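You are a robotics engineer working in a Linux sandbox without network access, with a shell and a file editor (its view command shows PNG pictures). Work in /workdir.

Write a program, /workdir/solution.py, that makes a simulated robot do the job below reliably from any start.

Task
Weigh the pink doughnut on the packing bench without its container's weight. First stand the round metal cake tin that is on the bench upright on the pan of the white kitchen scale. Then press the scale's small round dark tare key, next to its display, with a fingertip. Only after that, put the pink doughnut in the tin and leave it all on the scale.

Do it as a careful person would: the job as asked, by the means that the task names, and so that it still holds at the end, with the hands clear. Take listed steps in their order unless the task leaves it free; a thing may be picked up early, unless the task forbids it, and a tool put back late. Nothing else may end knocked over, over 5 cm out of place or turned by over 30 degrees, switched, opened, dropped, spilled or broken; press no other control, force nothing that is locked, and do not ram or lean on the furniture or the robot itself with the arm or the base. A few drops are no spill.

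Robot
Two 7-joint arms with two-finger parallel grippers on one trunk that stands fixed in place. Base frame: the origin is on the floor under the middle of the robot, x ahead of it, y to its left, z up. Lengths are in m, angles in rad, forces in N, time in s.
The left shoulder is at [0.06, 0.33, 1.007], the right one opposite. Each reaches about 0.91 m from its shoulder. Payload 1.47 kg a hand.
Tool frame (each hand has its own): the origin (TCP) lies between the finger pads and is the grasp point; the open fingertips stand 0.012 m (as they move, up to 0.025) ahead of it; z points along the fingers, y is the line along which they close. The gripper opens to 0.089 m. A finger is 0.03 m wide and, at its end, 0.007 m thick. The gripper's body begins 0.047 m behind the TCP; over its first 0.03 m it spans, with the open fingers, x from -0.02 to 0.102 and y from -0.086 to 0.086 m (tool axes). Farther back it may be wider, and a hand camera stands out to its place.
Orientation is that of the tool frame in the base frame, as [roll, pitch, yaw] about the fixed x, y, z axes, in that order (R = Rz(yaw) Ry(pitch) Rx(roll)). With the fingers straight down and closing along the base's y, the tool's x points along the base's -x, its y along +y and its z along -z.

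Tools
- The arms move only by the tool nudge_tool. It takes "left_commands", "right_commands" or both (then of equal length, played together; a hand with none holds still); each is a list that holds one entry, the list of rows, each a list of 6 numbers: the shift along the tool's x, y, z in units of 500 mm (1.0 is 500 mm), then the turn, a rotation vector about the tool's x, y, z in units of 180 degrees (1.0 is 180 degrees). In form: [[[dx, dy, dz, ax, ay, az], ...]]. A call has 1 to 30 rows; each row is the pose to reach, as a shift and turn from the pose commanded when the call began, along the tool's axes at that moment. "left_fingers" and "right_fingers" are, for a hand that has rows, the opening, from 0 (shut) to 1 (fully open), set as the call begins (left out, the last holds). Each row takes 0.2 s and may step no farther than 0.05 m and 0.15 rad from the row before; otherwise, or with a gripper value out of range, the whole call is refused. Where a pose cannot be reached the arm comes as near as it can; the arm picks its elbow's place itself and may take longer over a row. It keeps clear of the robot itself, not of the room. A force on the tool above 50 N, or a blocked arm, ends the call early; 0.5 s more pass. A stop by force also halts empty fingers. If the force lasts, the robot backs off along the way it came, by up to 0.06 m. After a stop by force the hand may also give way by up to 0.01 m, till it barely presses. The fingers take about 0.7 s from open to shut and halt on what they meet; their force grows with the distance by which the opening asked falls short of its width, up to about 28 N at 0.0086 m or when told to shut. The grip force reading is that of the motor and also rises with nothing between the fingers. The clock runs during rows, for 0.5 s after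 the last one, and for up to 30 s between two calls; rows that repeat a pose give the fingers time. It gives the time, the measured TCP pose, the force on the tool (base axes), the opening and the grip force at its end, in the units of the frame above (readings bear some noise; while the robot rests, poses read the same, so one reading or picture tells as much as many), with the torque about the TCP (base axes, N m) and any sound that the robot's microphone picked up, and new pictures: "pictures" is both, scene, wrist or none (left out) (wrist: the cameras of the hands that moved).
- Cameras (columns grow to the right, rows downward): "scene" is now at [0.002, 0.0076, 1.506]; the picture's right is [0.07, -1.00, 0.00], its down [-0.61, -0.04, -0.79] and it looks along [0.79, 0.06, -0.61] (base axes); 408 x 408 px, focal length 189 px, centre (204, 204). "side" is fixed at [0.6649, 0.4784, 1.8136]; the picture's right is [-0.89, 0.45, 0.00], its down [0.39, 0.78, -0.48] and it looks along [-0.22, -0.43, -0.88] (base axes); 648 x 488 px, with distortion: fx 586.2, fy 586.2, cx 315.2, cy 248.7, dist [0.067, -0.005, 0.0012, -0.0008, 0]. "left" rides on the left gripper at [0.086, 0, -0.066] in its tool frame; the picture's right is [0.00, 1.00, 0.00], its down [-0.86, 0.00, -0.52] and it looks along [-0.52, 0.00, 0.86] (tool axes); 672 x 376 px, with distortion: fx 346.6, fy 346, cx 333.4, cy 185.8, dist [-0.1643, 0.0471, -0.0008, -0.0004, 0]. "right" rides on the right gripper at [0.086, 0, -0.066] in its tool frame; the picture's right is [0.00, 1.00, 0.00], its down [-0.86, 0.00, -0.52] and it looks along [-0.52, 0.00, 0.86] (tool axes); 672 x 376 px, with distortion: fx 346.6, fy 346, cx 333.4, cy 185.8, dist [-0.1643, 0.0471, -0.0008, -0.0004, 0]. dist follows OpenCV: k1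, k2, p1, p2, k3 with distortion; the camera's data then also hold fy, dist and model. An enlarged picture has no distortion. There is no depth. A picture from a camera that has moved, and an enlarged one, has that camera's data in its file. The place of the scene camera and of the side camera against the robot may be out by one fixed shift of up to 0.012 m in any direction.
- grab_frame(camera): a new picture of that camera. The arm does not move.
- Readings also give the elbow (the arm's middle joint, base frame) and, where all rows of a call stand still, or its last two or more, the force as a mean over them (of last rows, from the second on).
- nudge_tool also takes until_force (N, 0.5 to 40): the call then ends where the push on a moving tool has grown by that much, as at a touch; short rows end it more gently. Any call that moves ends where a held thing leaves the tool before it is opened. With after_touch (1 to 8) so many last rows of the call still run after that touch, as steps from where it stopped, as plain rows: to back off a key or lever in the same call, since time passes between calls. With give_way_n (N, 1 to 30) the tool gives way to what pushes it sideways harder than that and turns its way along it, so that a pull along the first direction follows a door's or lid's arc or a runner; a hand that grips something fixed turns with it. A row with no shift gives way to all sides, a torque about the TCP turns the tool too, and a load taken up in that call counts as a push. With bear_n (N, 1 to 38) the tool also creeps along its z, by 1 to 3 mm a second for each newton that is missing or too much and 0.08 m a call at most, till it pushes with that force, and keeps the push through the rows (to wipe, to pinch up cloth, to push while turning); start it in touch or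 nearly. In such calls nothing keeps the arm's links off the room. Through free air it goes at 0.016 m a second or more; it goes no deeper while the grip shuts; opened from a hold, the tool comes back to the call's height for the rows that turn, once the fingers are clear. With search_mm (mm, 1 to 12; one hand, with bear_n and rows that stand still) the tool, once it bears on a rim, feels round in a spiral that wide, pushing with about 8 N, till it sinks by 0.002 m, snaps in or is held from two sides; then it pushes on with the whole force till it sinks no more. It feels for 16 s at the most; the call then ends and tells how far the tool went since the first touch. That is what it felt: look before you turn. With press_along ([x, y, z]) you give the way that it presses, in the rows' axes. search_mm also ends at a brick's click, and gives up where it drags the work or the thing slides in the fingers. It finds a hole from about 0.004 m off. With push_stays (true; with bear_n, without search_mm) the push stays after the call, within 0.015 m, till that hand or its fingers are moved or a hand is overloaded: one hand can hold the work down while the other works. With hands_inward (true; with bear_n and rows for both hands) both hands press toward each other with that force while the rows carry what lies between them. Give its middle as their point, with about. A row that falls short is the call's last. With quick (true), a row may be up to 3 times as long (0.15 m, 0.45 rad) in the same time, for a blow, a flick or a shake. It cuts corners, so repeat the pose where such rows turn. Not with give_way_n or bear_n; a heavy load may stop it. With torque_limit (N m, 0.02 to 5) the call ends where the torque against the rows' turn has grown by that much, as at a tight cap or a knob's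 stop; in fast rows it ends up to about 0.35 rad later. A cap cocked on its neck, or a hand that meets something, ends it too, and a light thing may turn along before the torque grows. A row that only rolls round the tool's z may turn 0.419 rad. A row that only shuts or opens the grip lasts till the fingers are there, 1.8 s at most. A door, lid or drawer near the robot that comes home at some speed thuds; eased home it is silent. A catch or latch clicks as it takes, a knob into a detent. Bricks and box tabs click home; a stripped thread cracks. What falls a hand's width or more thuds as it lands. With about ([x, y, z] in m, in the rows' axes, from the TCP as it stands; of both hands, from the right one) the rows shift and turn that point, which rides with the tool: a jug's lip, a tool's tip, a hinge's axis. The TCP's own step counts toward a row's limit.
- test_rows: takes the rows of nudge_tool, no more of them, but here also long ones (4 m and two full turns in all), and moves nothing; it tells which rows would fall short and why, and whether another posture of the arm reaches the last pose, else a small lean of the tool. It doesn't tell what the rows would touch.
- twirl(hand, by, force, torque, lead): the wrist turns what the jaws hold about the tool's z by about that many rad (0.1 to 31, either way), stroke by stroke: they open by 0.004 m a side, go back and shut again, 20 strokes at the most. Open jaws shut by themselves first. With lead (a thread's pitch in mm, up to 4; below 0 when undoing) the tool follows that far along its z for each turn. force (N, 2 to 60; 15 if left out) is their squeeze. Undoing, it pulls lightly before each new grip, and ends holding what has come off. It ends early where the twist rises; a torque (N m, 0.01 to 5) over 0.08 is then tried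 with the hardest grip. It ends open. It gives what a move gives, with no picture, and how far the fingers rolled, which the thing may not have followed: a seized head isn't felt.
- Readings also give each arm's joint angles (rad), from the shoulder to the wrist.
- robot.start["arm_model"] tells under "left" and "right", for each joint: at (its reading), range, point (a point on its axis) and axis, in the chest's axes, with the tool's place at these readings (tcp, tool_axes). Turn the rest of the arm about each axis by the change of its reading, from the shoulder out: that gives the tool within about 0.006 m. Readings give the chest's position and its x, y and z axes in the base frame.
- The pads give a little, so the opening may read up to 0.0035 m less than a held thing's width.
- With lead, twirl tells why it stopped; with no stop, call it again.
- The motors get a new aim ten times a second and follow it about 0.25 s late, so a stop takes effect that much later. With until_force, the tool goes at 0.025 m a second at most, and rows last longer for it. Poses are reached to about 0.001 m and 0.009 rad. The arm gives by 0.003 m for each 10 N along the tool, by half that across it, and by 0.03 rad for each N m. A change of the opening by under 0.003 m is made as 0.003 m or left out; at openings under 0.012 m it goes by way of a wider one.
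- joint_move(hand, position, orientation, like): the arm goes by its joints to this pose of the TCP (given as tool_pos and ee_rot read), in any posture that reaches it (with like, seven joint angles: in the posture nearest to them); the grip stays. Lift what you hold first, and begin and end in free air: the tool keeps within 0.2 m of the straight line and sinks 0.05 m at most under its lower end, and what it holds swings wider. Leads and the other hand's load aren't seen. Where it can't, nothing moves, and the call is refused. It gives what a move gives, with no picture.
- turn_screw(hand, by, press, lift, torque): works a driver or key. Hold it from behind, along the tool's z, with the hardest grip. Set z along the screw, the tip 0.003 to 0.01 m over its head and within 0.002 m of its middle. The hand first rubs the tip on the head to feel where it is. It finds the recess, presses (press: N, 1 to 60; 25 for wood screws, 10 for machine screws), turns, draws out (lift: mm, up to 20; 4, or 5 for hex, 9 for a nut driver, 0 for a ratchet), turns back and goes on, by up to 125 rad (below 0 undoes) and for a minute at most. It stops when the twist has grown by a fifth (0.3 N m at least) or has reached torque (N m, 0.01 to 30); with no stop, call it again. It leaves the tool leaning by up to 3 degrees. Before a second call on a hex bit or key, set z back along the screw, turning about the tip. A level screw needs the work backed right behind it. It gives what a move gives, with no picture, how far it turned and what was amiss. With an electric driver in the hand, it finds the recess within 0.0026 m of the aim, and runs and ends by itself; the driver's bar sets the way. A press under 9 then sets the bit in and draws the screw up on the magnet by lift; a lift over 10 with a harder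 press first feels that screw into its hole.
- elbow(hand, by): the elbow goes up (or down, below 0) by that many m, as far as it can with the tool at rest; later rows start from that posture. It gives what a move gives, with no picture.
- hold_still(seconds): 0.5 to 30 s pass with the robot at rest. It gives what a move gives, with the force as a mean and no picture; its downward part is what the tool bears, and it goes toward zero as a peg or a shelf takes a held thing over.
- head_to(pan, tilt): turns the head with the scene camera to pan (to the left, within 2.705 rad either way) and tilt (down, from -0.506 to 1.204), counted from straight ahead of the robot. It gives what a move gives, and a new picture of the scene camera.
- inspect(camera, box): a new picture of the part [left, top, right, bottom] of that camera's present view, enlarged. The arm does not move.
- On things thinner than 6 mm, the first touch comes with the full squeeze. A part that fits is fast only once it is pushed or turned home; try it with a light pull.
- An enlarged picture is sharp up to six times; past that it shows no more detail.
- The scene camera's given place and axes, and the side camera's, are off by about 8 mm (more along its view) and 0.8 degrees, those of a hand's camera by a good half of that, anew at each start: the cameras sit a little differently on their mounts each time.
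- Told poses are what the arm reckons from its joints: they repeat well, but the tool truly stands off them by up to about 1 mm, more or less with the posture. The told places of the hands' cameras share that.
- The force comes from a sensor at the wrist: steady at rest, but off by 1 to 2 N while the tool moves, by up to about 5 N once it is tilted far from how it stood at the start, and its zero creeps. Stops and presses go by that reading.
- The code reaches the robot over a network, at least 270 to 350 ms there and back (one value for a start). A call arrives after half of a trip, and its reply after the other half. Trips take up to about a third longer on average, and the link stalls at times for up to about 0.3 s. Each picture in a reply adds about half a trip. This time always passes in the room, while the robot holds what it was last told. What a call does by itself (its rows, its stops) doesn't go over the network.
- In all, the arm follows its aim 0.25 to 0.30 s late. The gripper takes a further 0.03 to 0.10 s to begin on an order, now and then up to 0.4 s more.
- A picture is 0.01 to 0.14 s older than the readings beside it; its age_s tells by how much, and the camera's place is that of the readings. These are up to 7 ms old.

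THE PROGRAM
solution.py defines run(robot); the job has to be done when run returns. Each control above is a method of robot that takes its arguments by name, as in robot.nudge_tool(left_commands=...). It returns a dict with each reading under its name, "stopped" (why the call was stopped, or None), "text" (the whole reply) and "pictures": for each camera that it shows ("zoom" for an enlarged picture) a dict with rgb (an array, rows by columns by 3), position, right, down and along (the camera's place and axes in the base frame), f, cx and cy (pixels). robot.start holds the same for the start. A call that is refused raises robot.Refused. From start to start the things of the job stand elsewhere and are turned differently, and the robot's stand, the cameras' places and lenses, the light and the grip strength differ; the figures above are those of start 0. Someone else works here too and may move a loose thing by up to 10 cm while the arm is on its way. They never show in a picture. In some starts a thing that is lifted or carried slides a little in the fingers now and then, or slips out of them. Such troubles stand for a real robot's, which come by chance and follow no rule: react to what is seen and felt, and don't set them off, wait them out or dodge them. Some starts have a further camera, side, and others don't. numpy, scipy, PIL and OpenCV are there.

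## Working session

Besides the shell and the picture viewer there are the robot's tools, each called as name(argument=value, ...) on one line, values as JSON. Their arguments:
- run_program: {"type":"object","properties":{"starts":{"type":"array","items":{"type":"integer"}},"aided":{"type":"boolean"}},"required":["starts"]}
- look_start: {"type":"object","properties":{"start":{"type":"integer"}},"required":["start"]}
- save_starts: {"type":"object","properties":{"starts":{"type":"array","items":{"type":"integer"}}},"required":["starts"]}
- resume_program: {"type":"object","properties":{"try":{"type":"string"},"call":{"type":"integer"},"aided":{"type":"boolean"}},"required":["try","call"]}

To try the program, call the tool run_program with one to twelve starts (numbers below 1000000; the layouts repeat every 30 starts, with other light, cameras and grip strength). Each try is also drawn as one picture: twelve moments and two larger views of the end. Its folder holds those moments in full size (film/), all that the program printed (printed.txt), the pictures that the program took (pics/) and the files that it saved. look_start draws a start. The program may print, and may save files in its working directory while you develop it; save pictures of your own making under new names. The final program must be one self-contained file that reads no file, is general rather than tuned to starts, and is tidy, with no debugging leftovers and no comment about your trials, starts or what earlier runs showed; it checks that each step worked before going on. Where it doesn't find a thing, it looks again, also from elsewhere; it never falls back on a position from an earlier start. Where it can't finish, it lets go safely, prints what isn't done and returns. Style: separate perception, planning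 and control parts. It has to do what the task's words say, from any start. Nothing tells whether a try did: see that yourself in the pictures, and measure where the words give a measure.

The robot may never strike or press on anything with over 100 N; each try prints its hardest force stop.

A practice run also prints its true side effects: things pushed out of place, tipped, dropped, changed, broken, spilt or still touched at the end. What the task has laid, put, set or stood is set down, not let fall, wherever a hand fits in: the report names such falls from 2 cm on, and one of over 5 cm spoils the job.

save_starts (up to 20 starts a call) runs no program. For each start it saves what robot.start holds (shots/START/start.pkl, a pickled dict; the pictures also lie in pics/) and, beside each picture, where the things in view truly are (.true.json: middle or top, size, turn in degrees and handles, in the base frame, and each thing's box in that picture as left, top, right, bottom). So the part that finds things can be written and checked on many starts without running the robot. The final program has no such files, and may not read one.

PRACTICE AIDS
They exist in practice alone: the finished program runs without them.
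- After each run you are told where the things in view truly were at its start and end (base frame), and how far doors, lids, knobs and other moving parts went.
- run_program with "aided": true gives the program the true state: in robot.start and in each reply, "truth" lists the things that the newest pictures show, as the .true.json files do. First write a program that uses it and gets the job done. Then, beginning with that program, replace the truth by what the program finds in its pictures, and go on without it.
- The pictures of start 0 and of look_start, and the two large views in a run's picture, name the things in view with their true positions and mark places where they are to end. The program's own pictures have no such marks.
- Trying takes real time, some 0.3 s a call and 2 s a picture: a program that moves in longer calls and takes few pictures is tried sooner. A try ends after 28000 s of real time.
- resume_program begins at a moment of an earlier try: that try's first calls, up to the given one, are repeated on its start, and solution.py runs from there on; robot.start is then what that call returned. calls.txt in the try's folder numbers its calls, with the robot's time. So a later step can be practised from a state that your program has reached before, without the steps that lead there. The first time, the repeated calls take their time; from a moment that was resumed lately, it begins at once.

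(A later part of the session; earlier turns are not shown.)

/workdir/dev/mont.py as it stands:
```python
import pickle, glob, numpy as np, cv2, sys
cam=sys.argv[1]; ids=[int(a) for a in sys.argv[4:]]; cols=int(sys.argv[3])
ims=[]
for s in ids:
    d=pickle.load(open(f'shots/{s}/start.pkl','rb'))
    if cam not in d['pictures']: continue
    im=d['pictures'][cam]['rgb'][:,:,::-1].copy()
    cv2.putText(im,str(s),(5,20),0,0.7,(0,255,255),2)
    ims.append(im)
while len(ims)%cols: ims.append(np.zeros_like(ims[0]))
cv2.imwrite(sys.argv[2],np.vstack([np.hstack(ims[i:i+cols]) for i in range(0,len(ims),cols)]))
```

View /workdir/dev/m_scene.png

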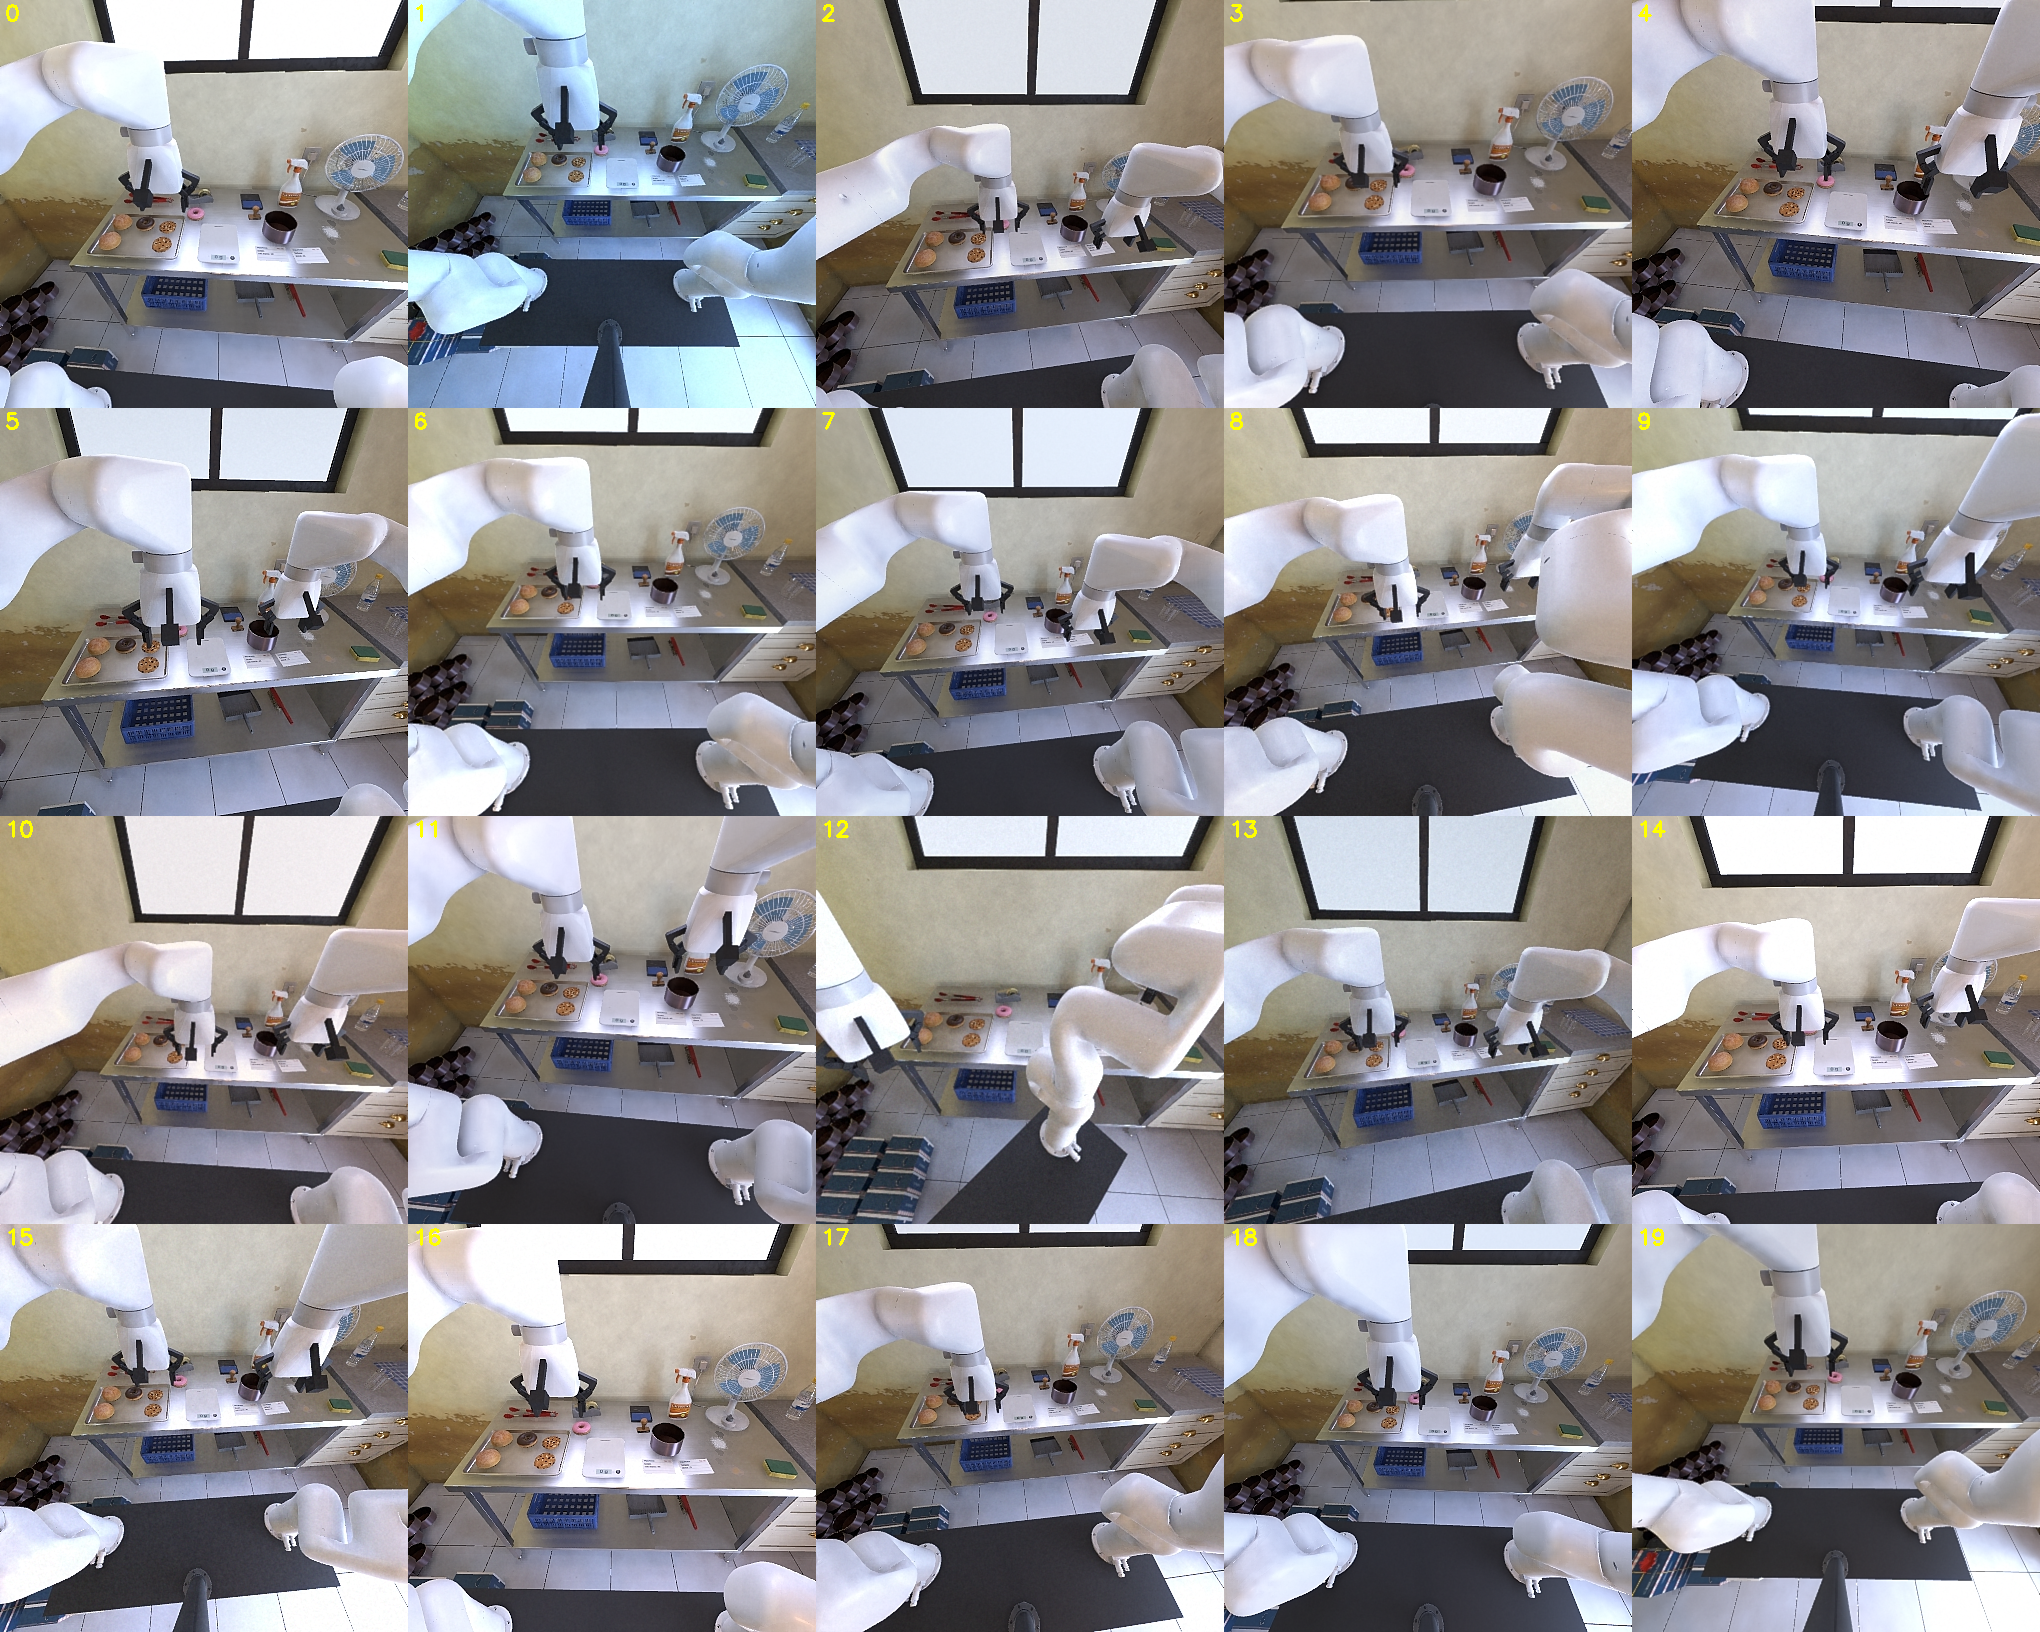

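View /workdir/dev/m_left.png

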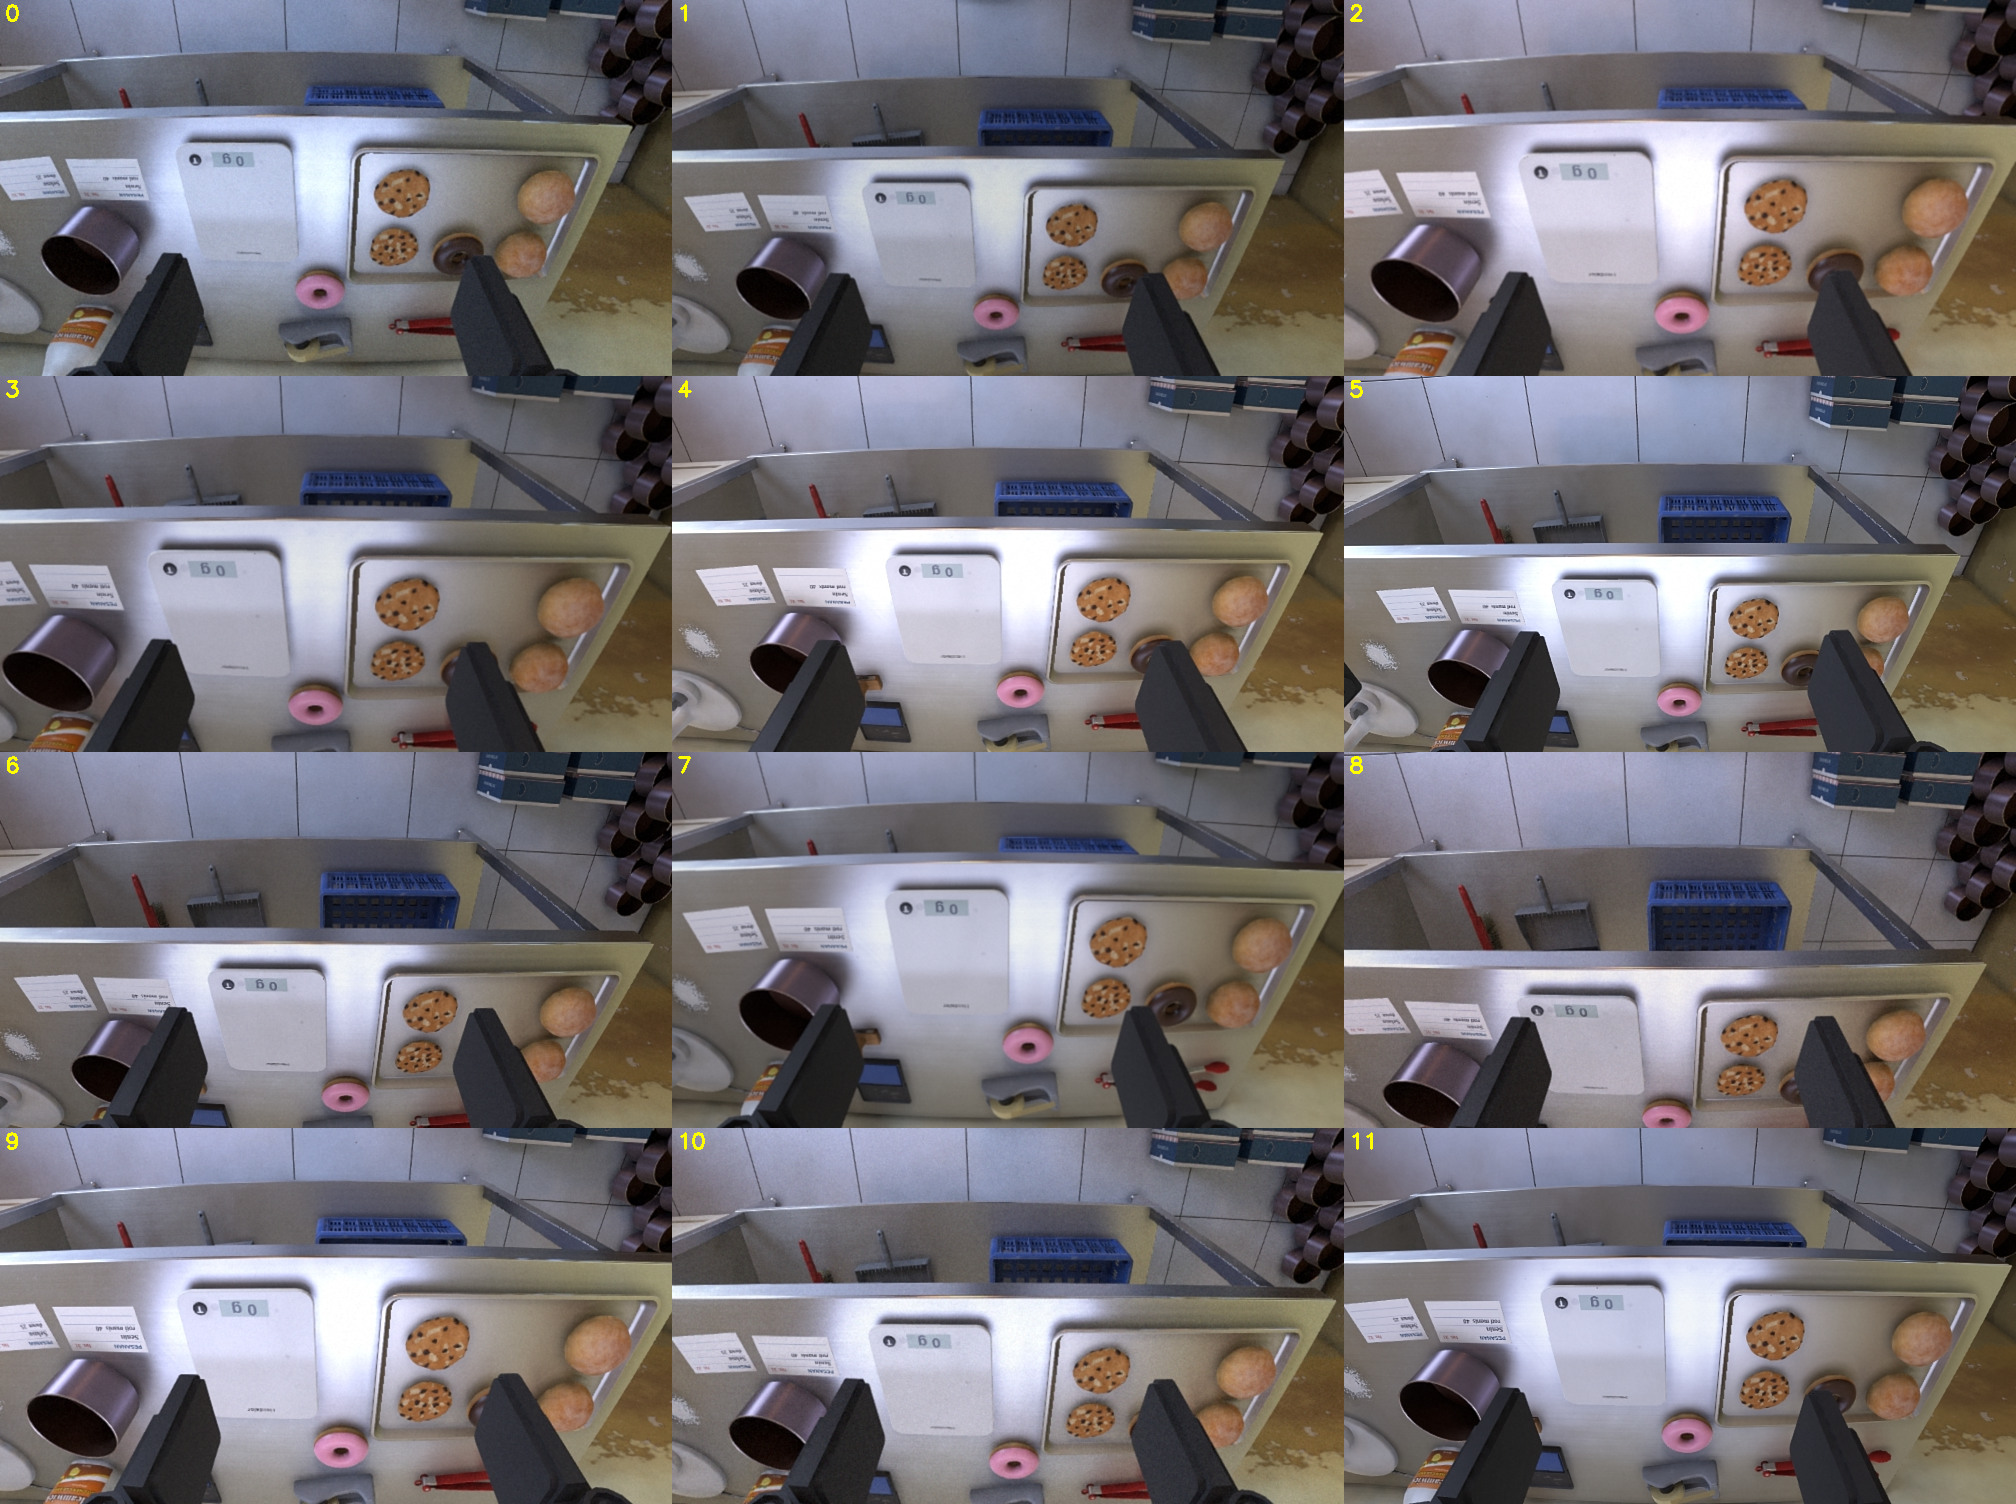

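save_starts(starts=[20,21,22,23,24,25,26,27,28,29])

```text
shots/20: start.pkl, pics/000_scene.true.json, pics/000_right.true.json, pics/000_left.true.json, pics/000_side.true.json
shots/21: start.pkl, pics/000_scene.true.json, pics/000_right.true.json, pics/000_left.true.json, pics/000_side.true.json
shots/22: start.pkl, pics/000_scene.true.json, pics/000_right.true.json, pics/000_left.true.json, pics/000_side.true.json
shots/23: start.pkl, pics/000_scene.true.json, pics/000_right.true.json, pics/000_left.true.json, pics/000_side.true.json
shots/24: start.pkl, pics/000_scene.true.json, pics/000_right.true.json, pics/000_left.true.json, pics/000_side.true.json
shots/25: start.pkl, pics/000_scene.true.json, pics/000_right.true.json, pics/000_left.true.json, pics/000_side.true.json
shots/26: start.pkl, pics/000_scene.true.json, pics/000_right.true.json, pics/000_left.true.json, pics/000_side.true.json
shots/27: start.pkl, pics/000_scene.true.json, pics/000_right.true.json, pics/000_left.true.json, pics/000_side.true.json
shots/28: start.pkl, pics/000_scene.true.json, pics/000_right.true.json, pics/000_left.true.json, pics/000_side.true.json
shots/29: start.pkl, pics/000_scene.true.json, pics/000_right.true.json, pics/000_left.true.json, pics/000_side.true.json
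```

```bash
cd /workdir; cat > dev/summ.py <<'E'
import pickle, json, glob, numpy as np, cv2, sys
ids=[int(a) for a in sys.argv[1:]]
for s in ids:
    d=pickle.load(open(f'shots/{s}/start.pkl','rb'))
    T={}
    for f in glob.glob(f'shots/{s}/pics/*.true.json'):
        for t in json.load(open(f))['things']: T[t['name']]=t
    g=lambda n,k: T.get(n,{}).get(k)
    print(s, 'side' in d['pictures'], 'L',d['left_tool_pos'],'R',d['right_tool_pos'],'head',d['head pan, tilt'],'tin',g('round cake tin','centre'),'pan',g('kitchen scale pan','top'),g('kitchen scale pan','yaw'),'dn',g('doughnut','centre'), d['left_ee_rot'], d['right_ee_rot'])
E
python3 dev/summ.py $(seq 20 29) 12; python3 dev/mont.py scene dev/m_scene.png 5 $(seq 20 29)
```

```text
20 True L [0.3637, 0.1457, 1.1561] R [0.3357, -0.6207, 1.1957] head [0.164, 0.812] tin [0.77, -0.23, 0.89] pan [0.708, 0.04, 0.868] -90.0 dn [0.87, 0.16, 0.866] [3.141, 0.0, -3.142] [-3.141, 0.0, -3.142]
21 True L [0.37, 0.1292, 1.2462] R [0.3326, -0.6234, 1.171] head [0.009, 0.829] tin [0.67, -0.23, 0.89] pan [0.608, 0.04, 0.868] -90.0 dn [0.77, 0.16, 0.866] [3.14, 0.001, -3.14] [3.14, 0.0, 3.142]
22 True L [0.3055, 0.0967, 1.2465] R [0.3209, -0.2254, 1.2089] head [-0.063, 0.757] tin [0.67, -0.28, 0.89] pan [0.608, -0.01, 0.868] -90.0 dn [0.77, 0.11, 0.866] [3.141, 0.0, 3.142] [3.14, 0.0, 3.14]
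23 True L [0.3698, 0.1314, 1.1959] R [0.3245, -0.22, 1.2031] head [0.054, 0.897] tin [0.67, -0.28, 0.89] pan [0.608, -0.01, 0.868] -90.0 dn [0.77, 0.11, 0.866] [-3.14, 0.0, -3.14] [-3.14, 0.0, 3.14]
24 True L [0.3153, 0.0557, 1.249] R [0.3222, -0.2231, 1.1987] head [0.044, 0.721] tin [0.67, -0.28, 0.89] pan [0.608, -0.01, 0.868] -90.0 dn [0.77, 0.11, 0.866] [3.141, 0.002, 3.141] [3.14, -0.002, -3.141]
25 True L [0.3869, 0.0606, 1.1743] R [0.3302, -0.2102, 1.2334] head [-0.002, 0.89] tin [0.67, -0.28, 0.89] pan [0.608, -0.01, 0.868] -90.0 dn [0.77, 0.11, 0.866] [-3.141, 0.0, 3.14] [3.142, 0.0, -3.141]
26 True L [0.3637, 0.1454, 1.203] R [0.3328, -0.6233, 1.1585] head [0.134, 0.592] tin [0.67, -0.23, 0.89] pan [0.608, 0.04, 0.868] -90.0 dn [0.77, 0.16, 0.866] [-3.138, -0.002, -3.142] [3.142, 0.0, -3.142]
27 True L [0.3801, 0.0936, 1.1521] R [0.3213, -0.224, 1.2152] head [0.002, 0.606] tin [0.67, -0.28, 0.89] pan [0.608, -0.01, 0.868] -90.0 dn [0.77, 0.11, 0.866] [3.141, 0.0, -3.141] [3.141, 0.0, 3.142]
28 True L [0.377, 0.109, 1.2169] R [0.3149, -0.6391, 1.2113] head [0.016, 0.7] tin [0.77, -0.28, 0.89] pan [0.708, -0.01, 0.868] -90.0 dn [0.87, 0.11, 0.866] [-3.141, 0.002, -3.14] [3.141, 0.0, -3.142]
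29 True L [0.3751, 0.1129, 1.1444] R [0.3391, -0.1948, 1.2108] head [0.002, 0.869] tin [0.67, -0.28, 0.89] pan [0.608, -0.01, 0.868] -90.0 dn [0.77, 0.11, 0.866] [3.14, 0.002, -3.142] [3.142, 0.0, -3.141]
12 True L [0.318, -0.0388, 1.2012] R [0.0683, -0.7307, 1.168] head [-0.744, 0.714] tin [0.276, -0.742, 0.89] pan [0.423, -0.508, 0.868] -135.0 dn [0.622, -0.537, 0.866] [-3.14, 0.002, -3.14] [-3.14, 0.0, -3.141]
```

View /workdir/dev/m_scene.png

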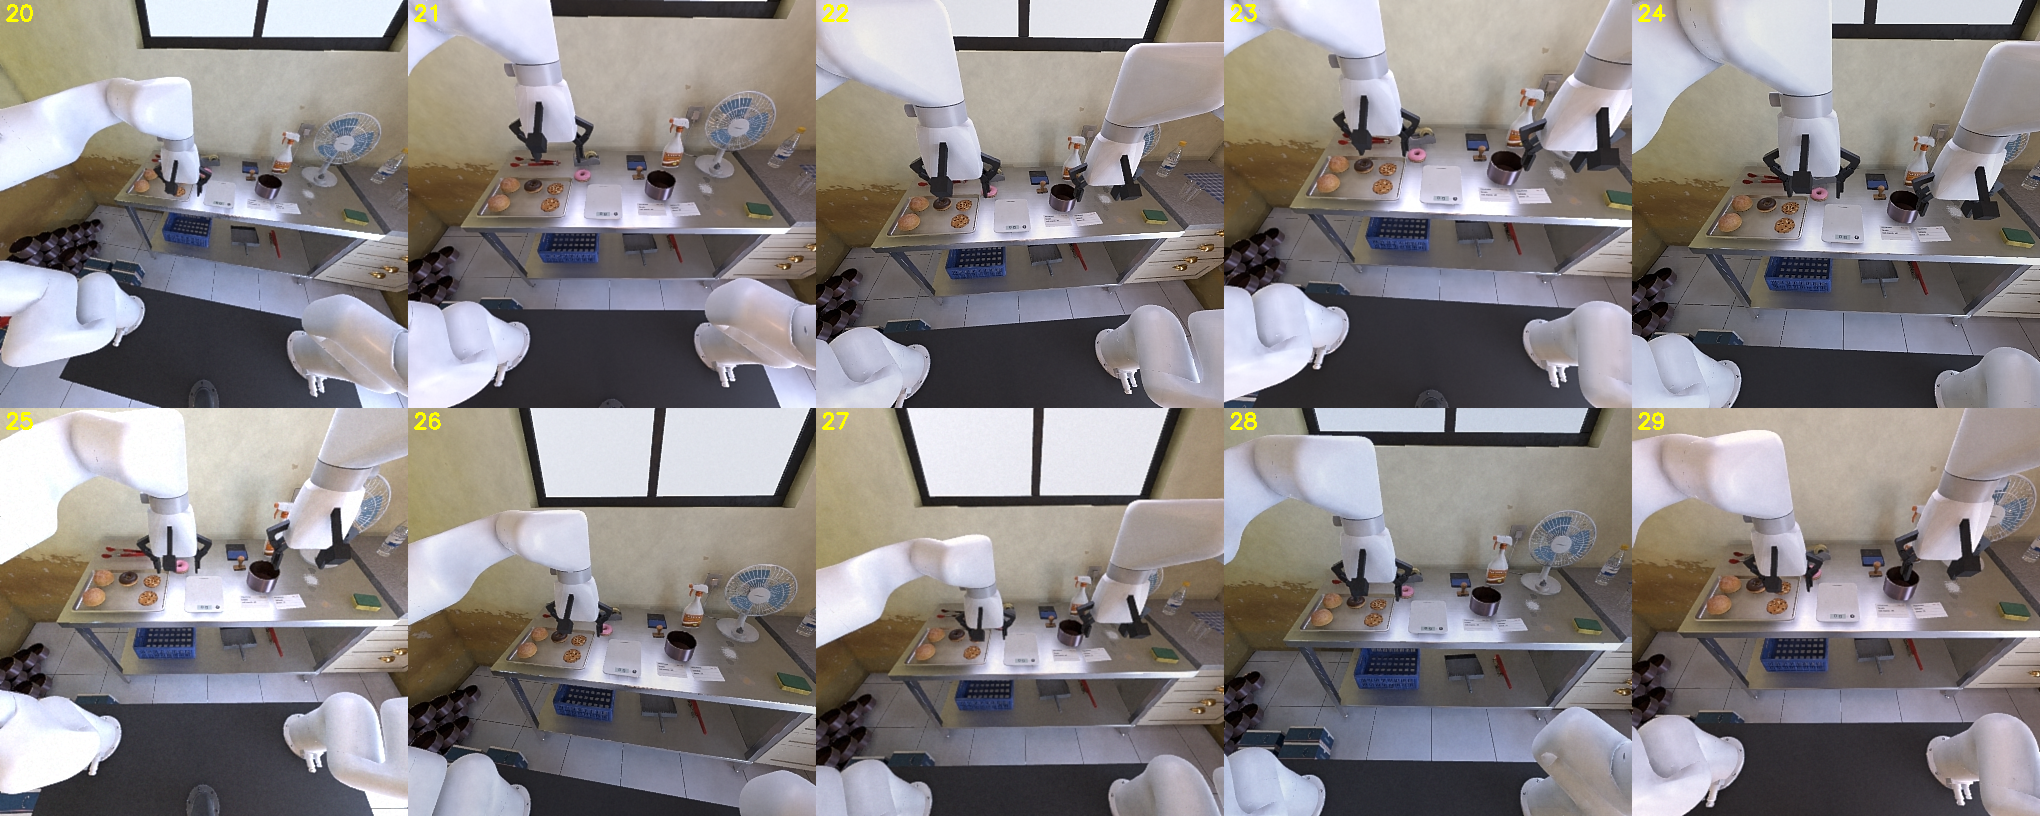

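```bash
cd /workdir; cat > dev/lib0.py <<'E'
import numpy as np, cv2, pickle
from scipy.spatial.transform import Rotation as Rot

def rot(rpy): return Rot.from_euler('xyz', rpy).as_matrix()
def tool_R(heading, tilt, spin=0.0):
    """fingers down, leaning by tilt toward heading; spin 0: camera on the far side"""
    R0=np.array([[1,0,0],[0,-1,0],[0,0,-1.]])
    return Rot.from_rotvec([0,0,heading]).as_matrix()@Rot.from_rotvec([0,-tilt,0]).as_matrix()@R0@Rot.from_rotvec([0,0,spin]).as_matrix()

class Ctl:
    def __init__(s, robot):
        s.r=robot; s.last=robot.start; s.n=0; s.truth={}
        s.note(robot.start)
    def note(s,rep):
        if 'left_tool_pos' in rep or 'right_tool_pos' in rep: s.last={**s.last,**rep}
        for t in rep.get('truth') or []:
            s.truth[t['name']]=t
        return rep
    def pose(s,h): return np.array(s.last[h+'_tool_pos']), rot(s.last[h+'_ee_rot'])
    def rows(s,h,p,R,step=0.045,astep=0.14,n=None):
        p0,R0=s.pose(h)
        d=R0.T@(np.array(p)-p0); w=Rot.from_matrix(R0.T@R).as_rotvec()
        n=n or max(1,int(np.ceil(max(np.linalg.norm(d)/step,np.linalg.norm(w)/astep))))
        return [list(map(float,np.r_[d*k/n/0.5,w*k/n/np.pi])) for k in range(1,n+1)]
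    def move(s,h,p,R,fingers=None,step=0.045,astep=0.14,hold=0,**kw):
        while True:
            rows=s.rows(h,p,R,step,astep); rows+= [rows[-1]]*hold
            a={h+'_commands':[rows[:30]]}
            if fingers is not None: a[h+'_fingers']=float(fingers)
            rep=s.note(s.r.nudge_tool(**a,**kw))
            if len(rows)<=30+hold or rep['stopped']: break
        q,Q=s.pose(h)
        print(h,'move',np.round(p,4),'err',np.round((q-p)*1000,1),'ang %.3f'%Rot.from_matrix(Q.T@R).magnitude(),'F',rep[h+'_contact_force'],'w',rep[h+'_gripper_width'],'ff',rep[h+'_finger_force'],rep['stopped'])
        return rep
    def save(s,name,pic,h=None):
        cv2.imwrite(name+'.png',pic['rgb'][:,:,::-1])
        pickle.dump(dict(pic=pic,last={k:v for k,v in s.last.items() if k not in('pictures',)},truth=s.truth),open(name+'.pkl','wb'))
    def grab(s,cam,name):
        rep=s.note(s.r.grab_frame(camera=cam)); pic=rep['pictures'][cam]; s.save(name,pic); return pic
    def zoom(s,cam,box,name):
        rep=s.note(s.r.inspect(camera=cam,box=[int(b) for b in box])); pic=rep['pictures']['zoom']; s.save(name,pic); return pic
def project(pic,P):
    d=np.array(P)-pic['position']; z=d@pic['along']; x=d@pic['right']/z; y=d@pic['down']/z
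    if 'dist' in pic:
        k=pic['dist']; r2=x*x+y*y; g=1+k[0]*r2+k[1]*r2*r2; x,y=x*g,y*g
    return np.array([pic['cx']+pic['f']*x,pic['cy']+pic.get('fy',pic['f'])*y])
E
cat > dev/e1.py <<'E'
def run(robot):
    c=Ctl(robot)
    print(type(robot.start['truth']))
    dn=np.array(c.truth['doughnut']['centre']); 
    h='left'
    p,R=c.pose(h)
    Rm=tool_R(-0.3,0.0,np.pi/2)
    rep=robot.joint_move(hand=h,position=[0.55,0.2,1.1],orientation=list(Rot.from_matrix(tool_R(-0.3,0.55)).as_euler('xyz')))
    c.note(rep); print(rep['text'])
    R=tool_R(-0.3,0.55)
    c.move(h,dn+[0,0,0.12]-R[:,2]*0.03,R)
    c.grab(h,'a1')
    rep=c.move(h,dn-R[:,2]*0.06,R)
    print(rep['text'])
    pic=c.grab(h,'a2')
    u=project(pic,dn)
    z=c.zoom(h,[u[0]-130,u[1]-130,u[0]+130,u[1]+130],'a3'); print({k:(v if k!='rgb' else v.shape) for k,v in z.items()})
    pic=c.grab('side','s1')
    u=project(pic,dn-R[:,2]*0.08)
    z=c.zoom('side',[u[0]-90,u[1]-90,u[0]+90,min(487,u[1]+90)],'s2')
    pic=c.grab('scene','c1')
    u=project(pic,dn-R[:,2]*0.08)
    z=c.zoom('scene',[u[0]-40,u[1]-40,u[0]+40,u[1]+40],'c2'); print({k:(v if k!='rgb' else v.shape) for k,v in z.items()})
    rep=robot.test_rows(left_commands=[[[0,0,0.1,0,0,0],[0,0,0.8,0,0,0]]]); print({k:v for k,v in rep.items()})
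    c.move(h,dn+[-0.2,0,0.15],R)
    pic=c.grab(h,'a4')
E
cat dev/lib0.py dev/e1.py > solution.py
```

```text
(no output)
```

run_program(starts=[0], aided=true)

```text
start 0: the program ran to its end; ended at 13 s after 13 calls; force stops 0; side effects: none; picture: runs/003_start0/film.png
truly, at the start (base frame, m): round cake tin middle [0.67, -0.28, 0.89], turned 0.0 degrees; kitchen scale pan top [0.608, -0.01, 0.868], turned -90.0 degrees; kitchen scale tare button middle [0.504, -0.065, 0.869], slid to -0.0 (shut 0.0, open 0.002); doughnut middle [0.77, 0.11, 0.866]; sponge middle [0.53, -0.7, 0.866]; cookie middle [0.565, 0.235, 0.861], turned 0.0 degrees; kitchen scale middle [0.59, -0.01, 0.859], turned -90.0 degrees
truly, at the end (base frame, m): round cake tin middle [0.67, -0.28, 0.89], turned 0.0 degrees; kitchen scale pan top [0.608, -0.01, 0.868], turned -90.0 degrees; kitchen scale tare button middle [0.504, -0.065, 0.869], slid to -0.0 (shut 0.0, open 0.002); doughnut middle [0.77, 0.11, 0.866]; kitchen scale middle [0.59, -0.01, 0.859], turned -90.0 degrees; cookie middle [0.565, 0.235, 0.861], turned 0.0 degrees; cookie middle [0.675, 0.235, 0.861], turned 70.0 degrees; baking tray middle [0.62, 0.35, 0.859], turned 90.0 degrees; doughnut middle [0.68, 0.345, 0.87]; sponge middle [0.53, -0.7, 0.866]; tape dispenser middle [0.91, 0.1, 0.886], turned -80.0 degrees; order card middle [0.55, -0.23, 0.85], turned -90.0 degrees; bread roll middle [0.561, 0.465, 0.877]; rubber stamp middle [0.77, -0.19, 0.889], turned -85.0 degrees; bread roll middle [0.68, 0.459, 0.877]; tongs middle [0.876, 0.397, 0.865], turned 88.0 degrees
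truly, parts that move: kitchen scale tare button slides from 0 (shut) to 2 (open) mm: -0 at the start, -0 to -0 on the way, -0 at the end
lt': 0, 'foot_top_z': [0.85, 0.93]}, {'name': 'kitchen scale pan', 'top': [0.608, -0.01, 0.868], 'size': [0.146, 0.14], 'yaw': -90.0}, {'name': 'kitchen scale tare button', 'centre': [0.504, -0.065, 0.869], 'handles': [[0.504, -0.065, 0.871]], 'moves': 'slides', 'axis': [0.0, 0.0, -1.0], 'now': -0.0, 'shut_open': [0.0, 0.002]}, {'name': 'doughnut', 'centre': [0.77, 0.11, 0.866], 'corners': [[0.766, 0.154, 0.866], [0.726, 0.114, 0.866], [0.766, 0.066, 0.866], [0.814, 0.114, 0.866]], 'top_z': 0.883}, {'name': 'cookie', 'centre': [0.675, 0.235, 0.861], 'size': [0.085, 0.085, 0.014], 'yaw': 70.0, 'tilt': 0, 'foot_top_z': [0.854, 0.868]}, {'name': 'tape dispenser', 'centre': [0.91, 0.1, 0.886], 'size': [0.15, 0.058, 0.072], 'yaw': -80.0, 'tilt': 0, 'foot_top_z': [0.85, 0.922]}, {'name': 'kitchen scale', 'centre': [0.59, -0.01, 0.859], 'size': [0.17, 0.22, 0.018], 'yaw': -90.0, 'tilt': 0, 'foot_top_z': [0.85, 0.868]}, {'name': 'cookie', 'centre': [0.565, 0.235, 0.861], 'size': [0.085, 0.085, 0.013], 'yaw': 0.0, 'tilt': 0, 'foot_top_z': [0.854, 0.867]}, {'name': 'doughnut', 'centre': [0.68, 0.345, 0.87], 'corners': [[0.676, 0.389, 0.87], [0.636, 0.349, 0.87], [0.676, 0.301, 0.87], [0.724, 0.349, 0.87]], 'top_z': 0.887}, {'name': 'baking tray', 'centre': [0.62, 0.35, 0.859], 'size': [0.39, 0.27, 0.018], 'yaw': 90.0, 'tilt': 0, 'foot_top_z': [0.85, 0.868]}, {'name': 'tongs', 'centre': [0.876, 0.397, 0.865], 'size': [0.269, 0.045, 0.03], 'yaw': 88.0, 'tilt': 0, 'foot_top_z': [0.85, 0.88], 'handles': [[0.889, 0.364, 0.865]]}, {'name': 'rubber stamp', 'centre': [0.77, -0.19, 0.889], 'size': [0.062, 0.032, 0.078], 'yaw': -85.0, 'tilt': 0, 'foot_top_z':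 [0.85, 0.928], 'handles': [[0.77, -0.19, 0.911]]}, {'name': 'bread roll', 'centre': [0.68, 0.459, 0.877], 'corners': [[0.677, 0.505, 0.87], [0.638, 0.448, 0.869], [0.689, 0.415, 0.871], [0.723, 0.473, 0.872]], 'top_z': 0.907}, {'name': 'ink pad', 'centre': [0.91, -0.19, 0.858], 'size': [0.11, 0.144, 0.016], 'yaw': -90.0, 'tilt': 0, 'foot_top_z': [0.85, 0.866]}, {'name': 'sponge', 'centre': [0.53, -0.7, 0.866], 'corners': [[0.508, -0.651, 0.853], [0.493, -0.739, 0.853], [0.552, -0.749, 0.867], [0.567, -0.661, 0.879]], 'top_z': 0.882}, {'name': 'bread roll', 'centre': [0.561, 0.465, 0.877], 'corners': [[0.532, 0.5, 0.869], [0.52, 0.445, 0.87], [0.587, 0.429, 0.867], [0.602, 0.483, 0.871]], 'top_z': 0.908}], 'pictures': {}}
left move [0.57  0.11  1.016] err [ 0.1  0.1 -0.7] ang 0.004 F [0.1, -0.2, 0.3] w 0.0888 ff 0.0 None
```

```bash
cd /workdir; ls runs/003_start0 runs/003_start0/*/; cut -c1-600 runs/003_start0/printed.txt | grep -v '^truth'; cat runs/003_start0/calls.txt | cut -c1-200
```

```text
runs/003_start0:
a1.pkl
a1.png
a2.pkl
a2.png
a3.pkl
a3.png
a4.pkl
a4.png
c1.pkl
c1.png
c2.pkl
c2.png
calls.txt
film
film.png
pics
printed.txt
s1.pkl
s1.png
s2.pkl
s2.png
solution.py

runs/003_start0/film/:
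00_0s.png
01_0s.png
02_5s.png
03_5s.png
04_5s.png
05_5s.png
06_10s.png
07_10s.png
08_10s.png
09_10s.png
10_13s.png
11_13s.png

runs/003_start0/pics/:
000_left.json
000_left.png
000_right.json
000_right.png
000_scene.json
000_scene.png
000_side.json
000_side.png
004_left.json
004_left.png
006_left.json
006_left.png
007_zoom.json
007_zoom.png
008_side.json
008_side.png
009_zoom.json
009_zoom.png
010_scene.json
010_scene.png
011_zoom.json
011_zoom.png
014_left.json
014_left.png
<class 'list'>
time_s: 3.4
left_tool_pos: [0.55, 0.2003, 1.0997]
left_ee_rot: [-3.142, -0.553, -0.3]
left_contact_force: [0.1, -0.2, 0.0]
left_torque: [0.03, 0.03, 0.02]
left_gripper_width: 0.0888
left_finger_force: 0.1
left_joint angles: [-0.339, -0.353, 0.52, 2.178, 0.333, 0.738, -0.283]
left_elbow: [0.014, 0.2861, 1.2981]
right_tool_pos: [0.3082, -0.6445, 1.1529]
right_ee_rot: [-3.141, 0.0, 3.141]
right_contact_force: [0.2, -0.1, 0.1]
right_torque: [0.02, 0.04, 0.0]
right_gripper_width: 0.0888
right_finger_force: 0.1
right_joint angles: [-0.674, -0.227, -0.19, 1.74, -0.044, 1.623, 2.279]
right_elbow: [0.041, -0.328, 1.3041]
chest position: [0.0, -0.0, 1.0071]
chest axes: [[1.0, 0.0, 0.0], [0.0, 1.0, 0.0], [0.0, 0.0, 1.0]]
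head pan, tilt: [0.073, 0.658]
left move [0.755  0.1146 1.0116] err [-0.2 -0.1 -0.5] ang 0.004 F [0.0, -0.2, 0.4] w 0.0888 ff 0.1 None
left move [0.74   0.1193 0.9172] err [ 0.2 -0.2  0.7] ang 0.002 F [0.0, 0.2, 0.3] w 0.0888 ff 0.0 None
time_s: 7.4
left_tool_pos: [0.7402, 0.1191, 0.9179]
left_ee_rot: [-3.14, -0.551, -0.3]
left_contact_force: [0.0, 0.2, 0.3]
left_torque: [-0.01, 0.02, -0.01]
left_gripper_width: 0.0888
left_finger_force: 0.0
left_joint angles: [-0.093, 0.6, 0.457, 1.639, -0.518, 0.438, 0.339]
left_elbow: [0.2659, 0.3259, 1.222]
right_tool_pos: [0.3082, -0.6446, 1.1528]
right_ee_rot: [-3.141, 0.0, 3.141]
right_contact_force: [0.4, -0.2, 0.1]
right_torque: [0.03, 0.06, 0.0]
right_gripper_width: 0.0888
right_finger_force: 0.1
right_joint angles: [-0.674, -0.227, -0.19, 1.74, -0.044, 1.623, 2.279]
right_elbow: [0.041, -0.328, 1.3041]
left joints allow a turn about the tool's z of: [3.665, -3.665]
chest position: [0.0, -0.0, 1.0071]
chest axes: [[1.0, 0.0, 0.0], [0.0, 1.0, 0.0], [0.0, 0.0, 1.0]]
head pan, tilt: [0.073, 0.658]
{'position': array([0.7761, 0.1068, 1.0184]), 'right': array([-0.2944, -0.9557, -0.0025]), 'down': array([-0.9556,  0.2944, -0.0072]), 'along': array([ 7.6e-03,  3.0e-04, -1.0e+00]), 'f': 478.2, 'cx': 339.4, 'cy': 162.2, 'age_s': 0.034, 'rgb': (378, 672, 3)}
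{'position': array([0.002 , 0.0076, 1.506 ]), 'right': array([ 0.0729, -0.9973,  0.    ]), 'down': array([-0.6104, -0.0446, -0.7909]), 'along': array([ 0.7887,  0.0577, -0.612 ]), 'f': 963.2, 'cx': 270.3, 'cy': 204.0, 'age_s': 0.023, 'rgb': (408, 408, 3)}
{'stopped': None, 'text': 'left hand would fall short: row 2 (row 2: the arm is stretched; short by 0.169 m and 0.0 rad; no clear posture reaches the last pose from here)', 'left hand would fall short': 'row 2 (row 2: the arm is stretched; short by 0.169 m and 0.0 rad; no clear posture reaches the last pose from here)', 'truth': [{'name': 'round cake tin', 'centre': [0.67, -0.28, 0.89], 'size': [0.138, 0.138, 0.08], 'yaw': 0.0, 'tilt': 0, 'foot_top_z': [0.85, 0.93]}, {'name': 'kitchen scale pan', 'top': [0.608, -0.01, 0.868], 'size': [0.146, 0.14], 'yaw': -90.0}, {'name': 'kitchen scale tare b
left move [0.57  0.11  1.016] err [ 0.1  0.1 -0.7] ang 0.004 F [0.1, -0.2, 0.3] w 0.0888 ff 0.0 None
1 3.4 s joint_move
2 5.5 s nudge_tool
3 5.8 s grab_frame
4 7.4 s nudge_tool
5 7.7 s grab_frame
6 8.2 s inspect
7 8.7 s grab_frame
8 9.2 s inspect
9 9.7 s grab_frame
10 10.1 s inspect
11 10.6 s test_rows
12 12.6 s nudge_tool
13 12.9 s grab_frame
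```

```bash
cd /workdir; cat > dev/tile.py <<'E'
import cv2, sys, numpy as np
out=sys.argv[1]; cols=int(sys.argv[2]); ims=[cv2.imread(f) for f in sys.argv[3:]]
H=max(i.shape[0] for i in ims); W=max(i.shape[1] for i in ims)
ims=[cv2.copyMakeBorder(i,0,H-i.shape[0],0,W-i.shape[1],0) for i in ims]
for i,f in zip(ims,sys.argv[3:]): cv2.putText(i,'/'.join(f.split('/')[-3:]).replace('runs/','').replace('pics/','')[:-4],(4,14),0,0.45,(0,255,255),1)
while len(ims)%cols: ims.append(np.zeros_like(ims[0]))
cv2.imwrite(out,np.vstack([np.hstack(ims[i:i+cols]) for i in range(0,len(ims),cols)]))
E
cd runs/003_start0; python3 ../../dev/tile.py ../../dev/t.png 2 a1.png a2.png a3.png a4.png s2.png c2.png
```

```text
(no output)
```

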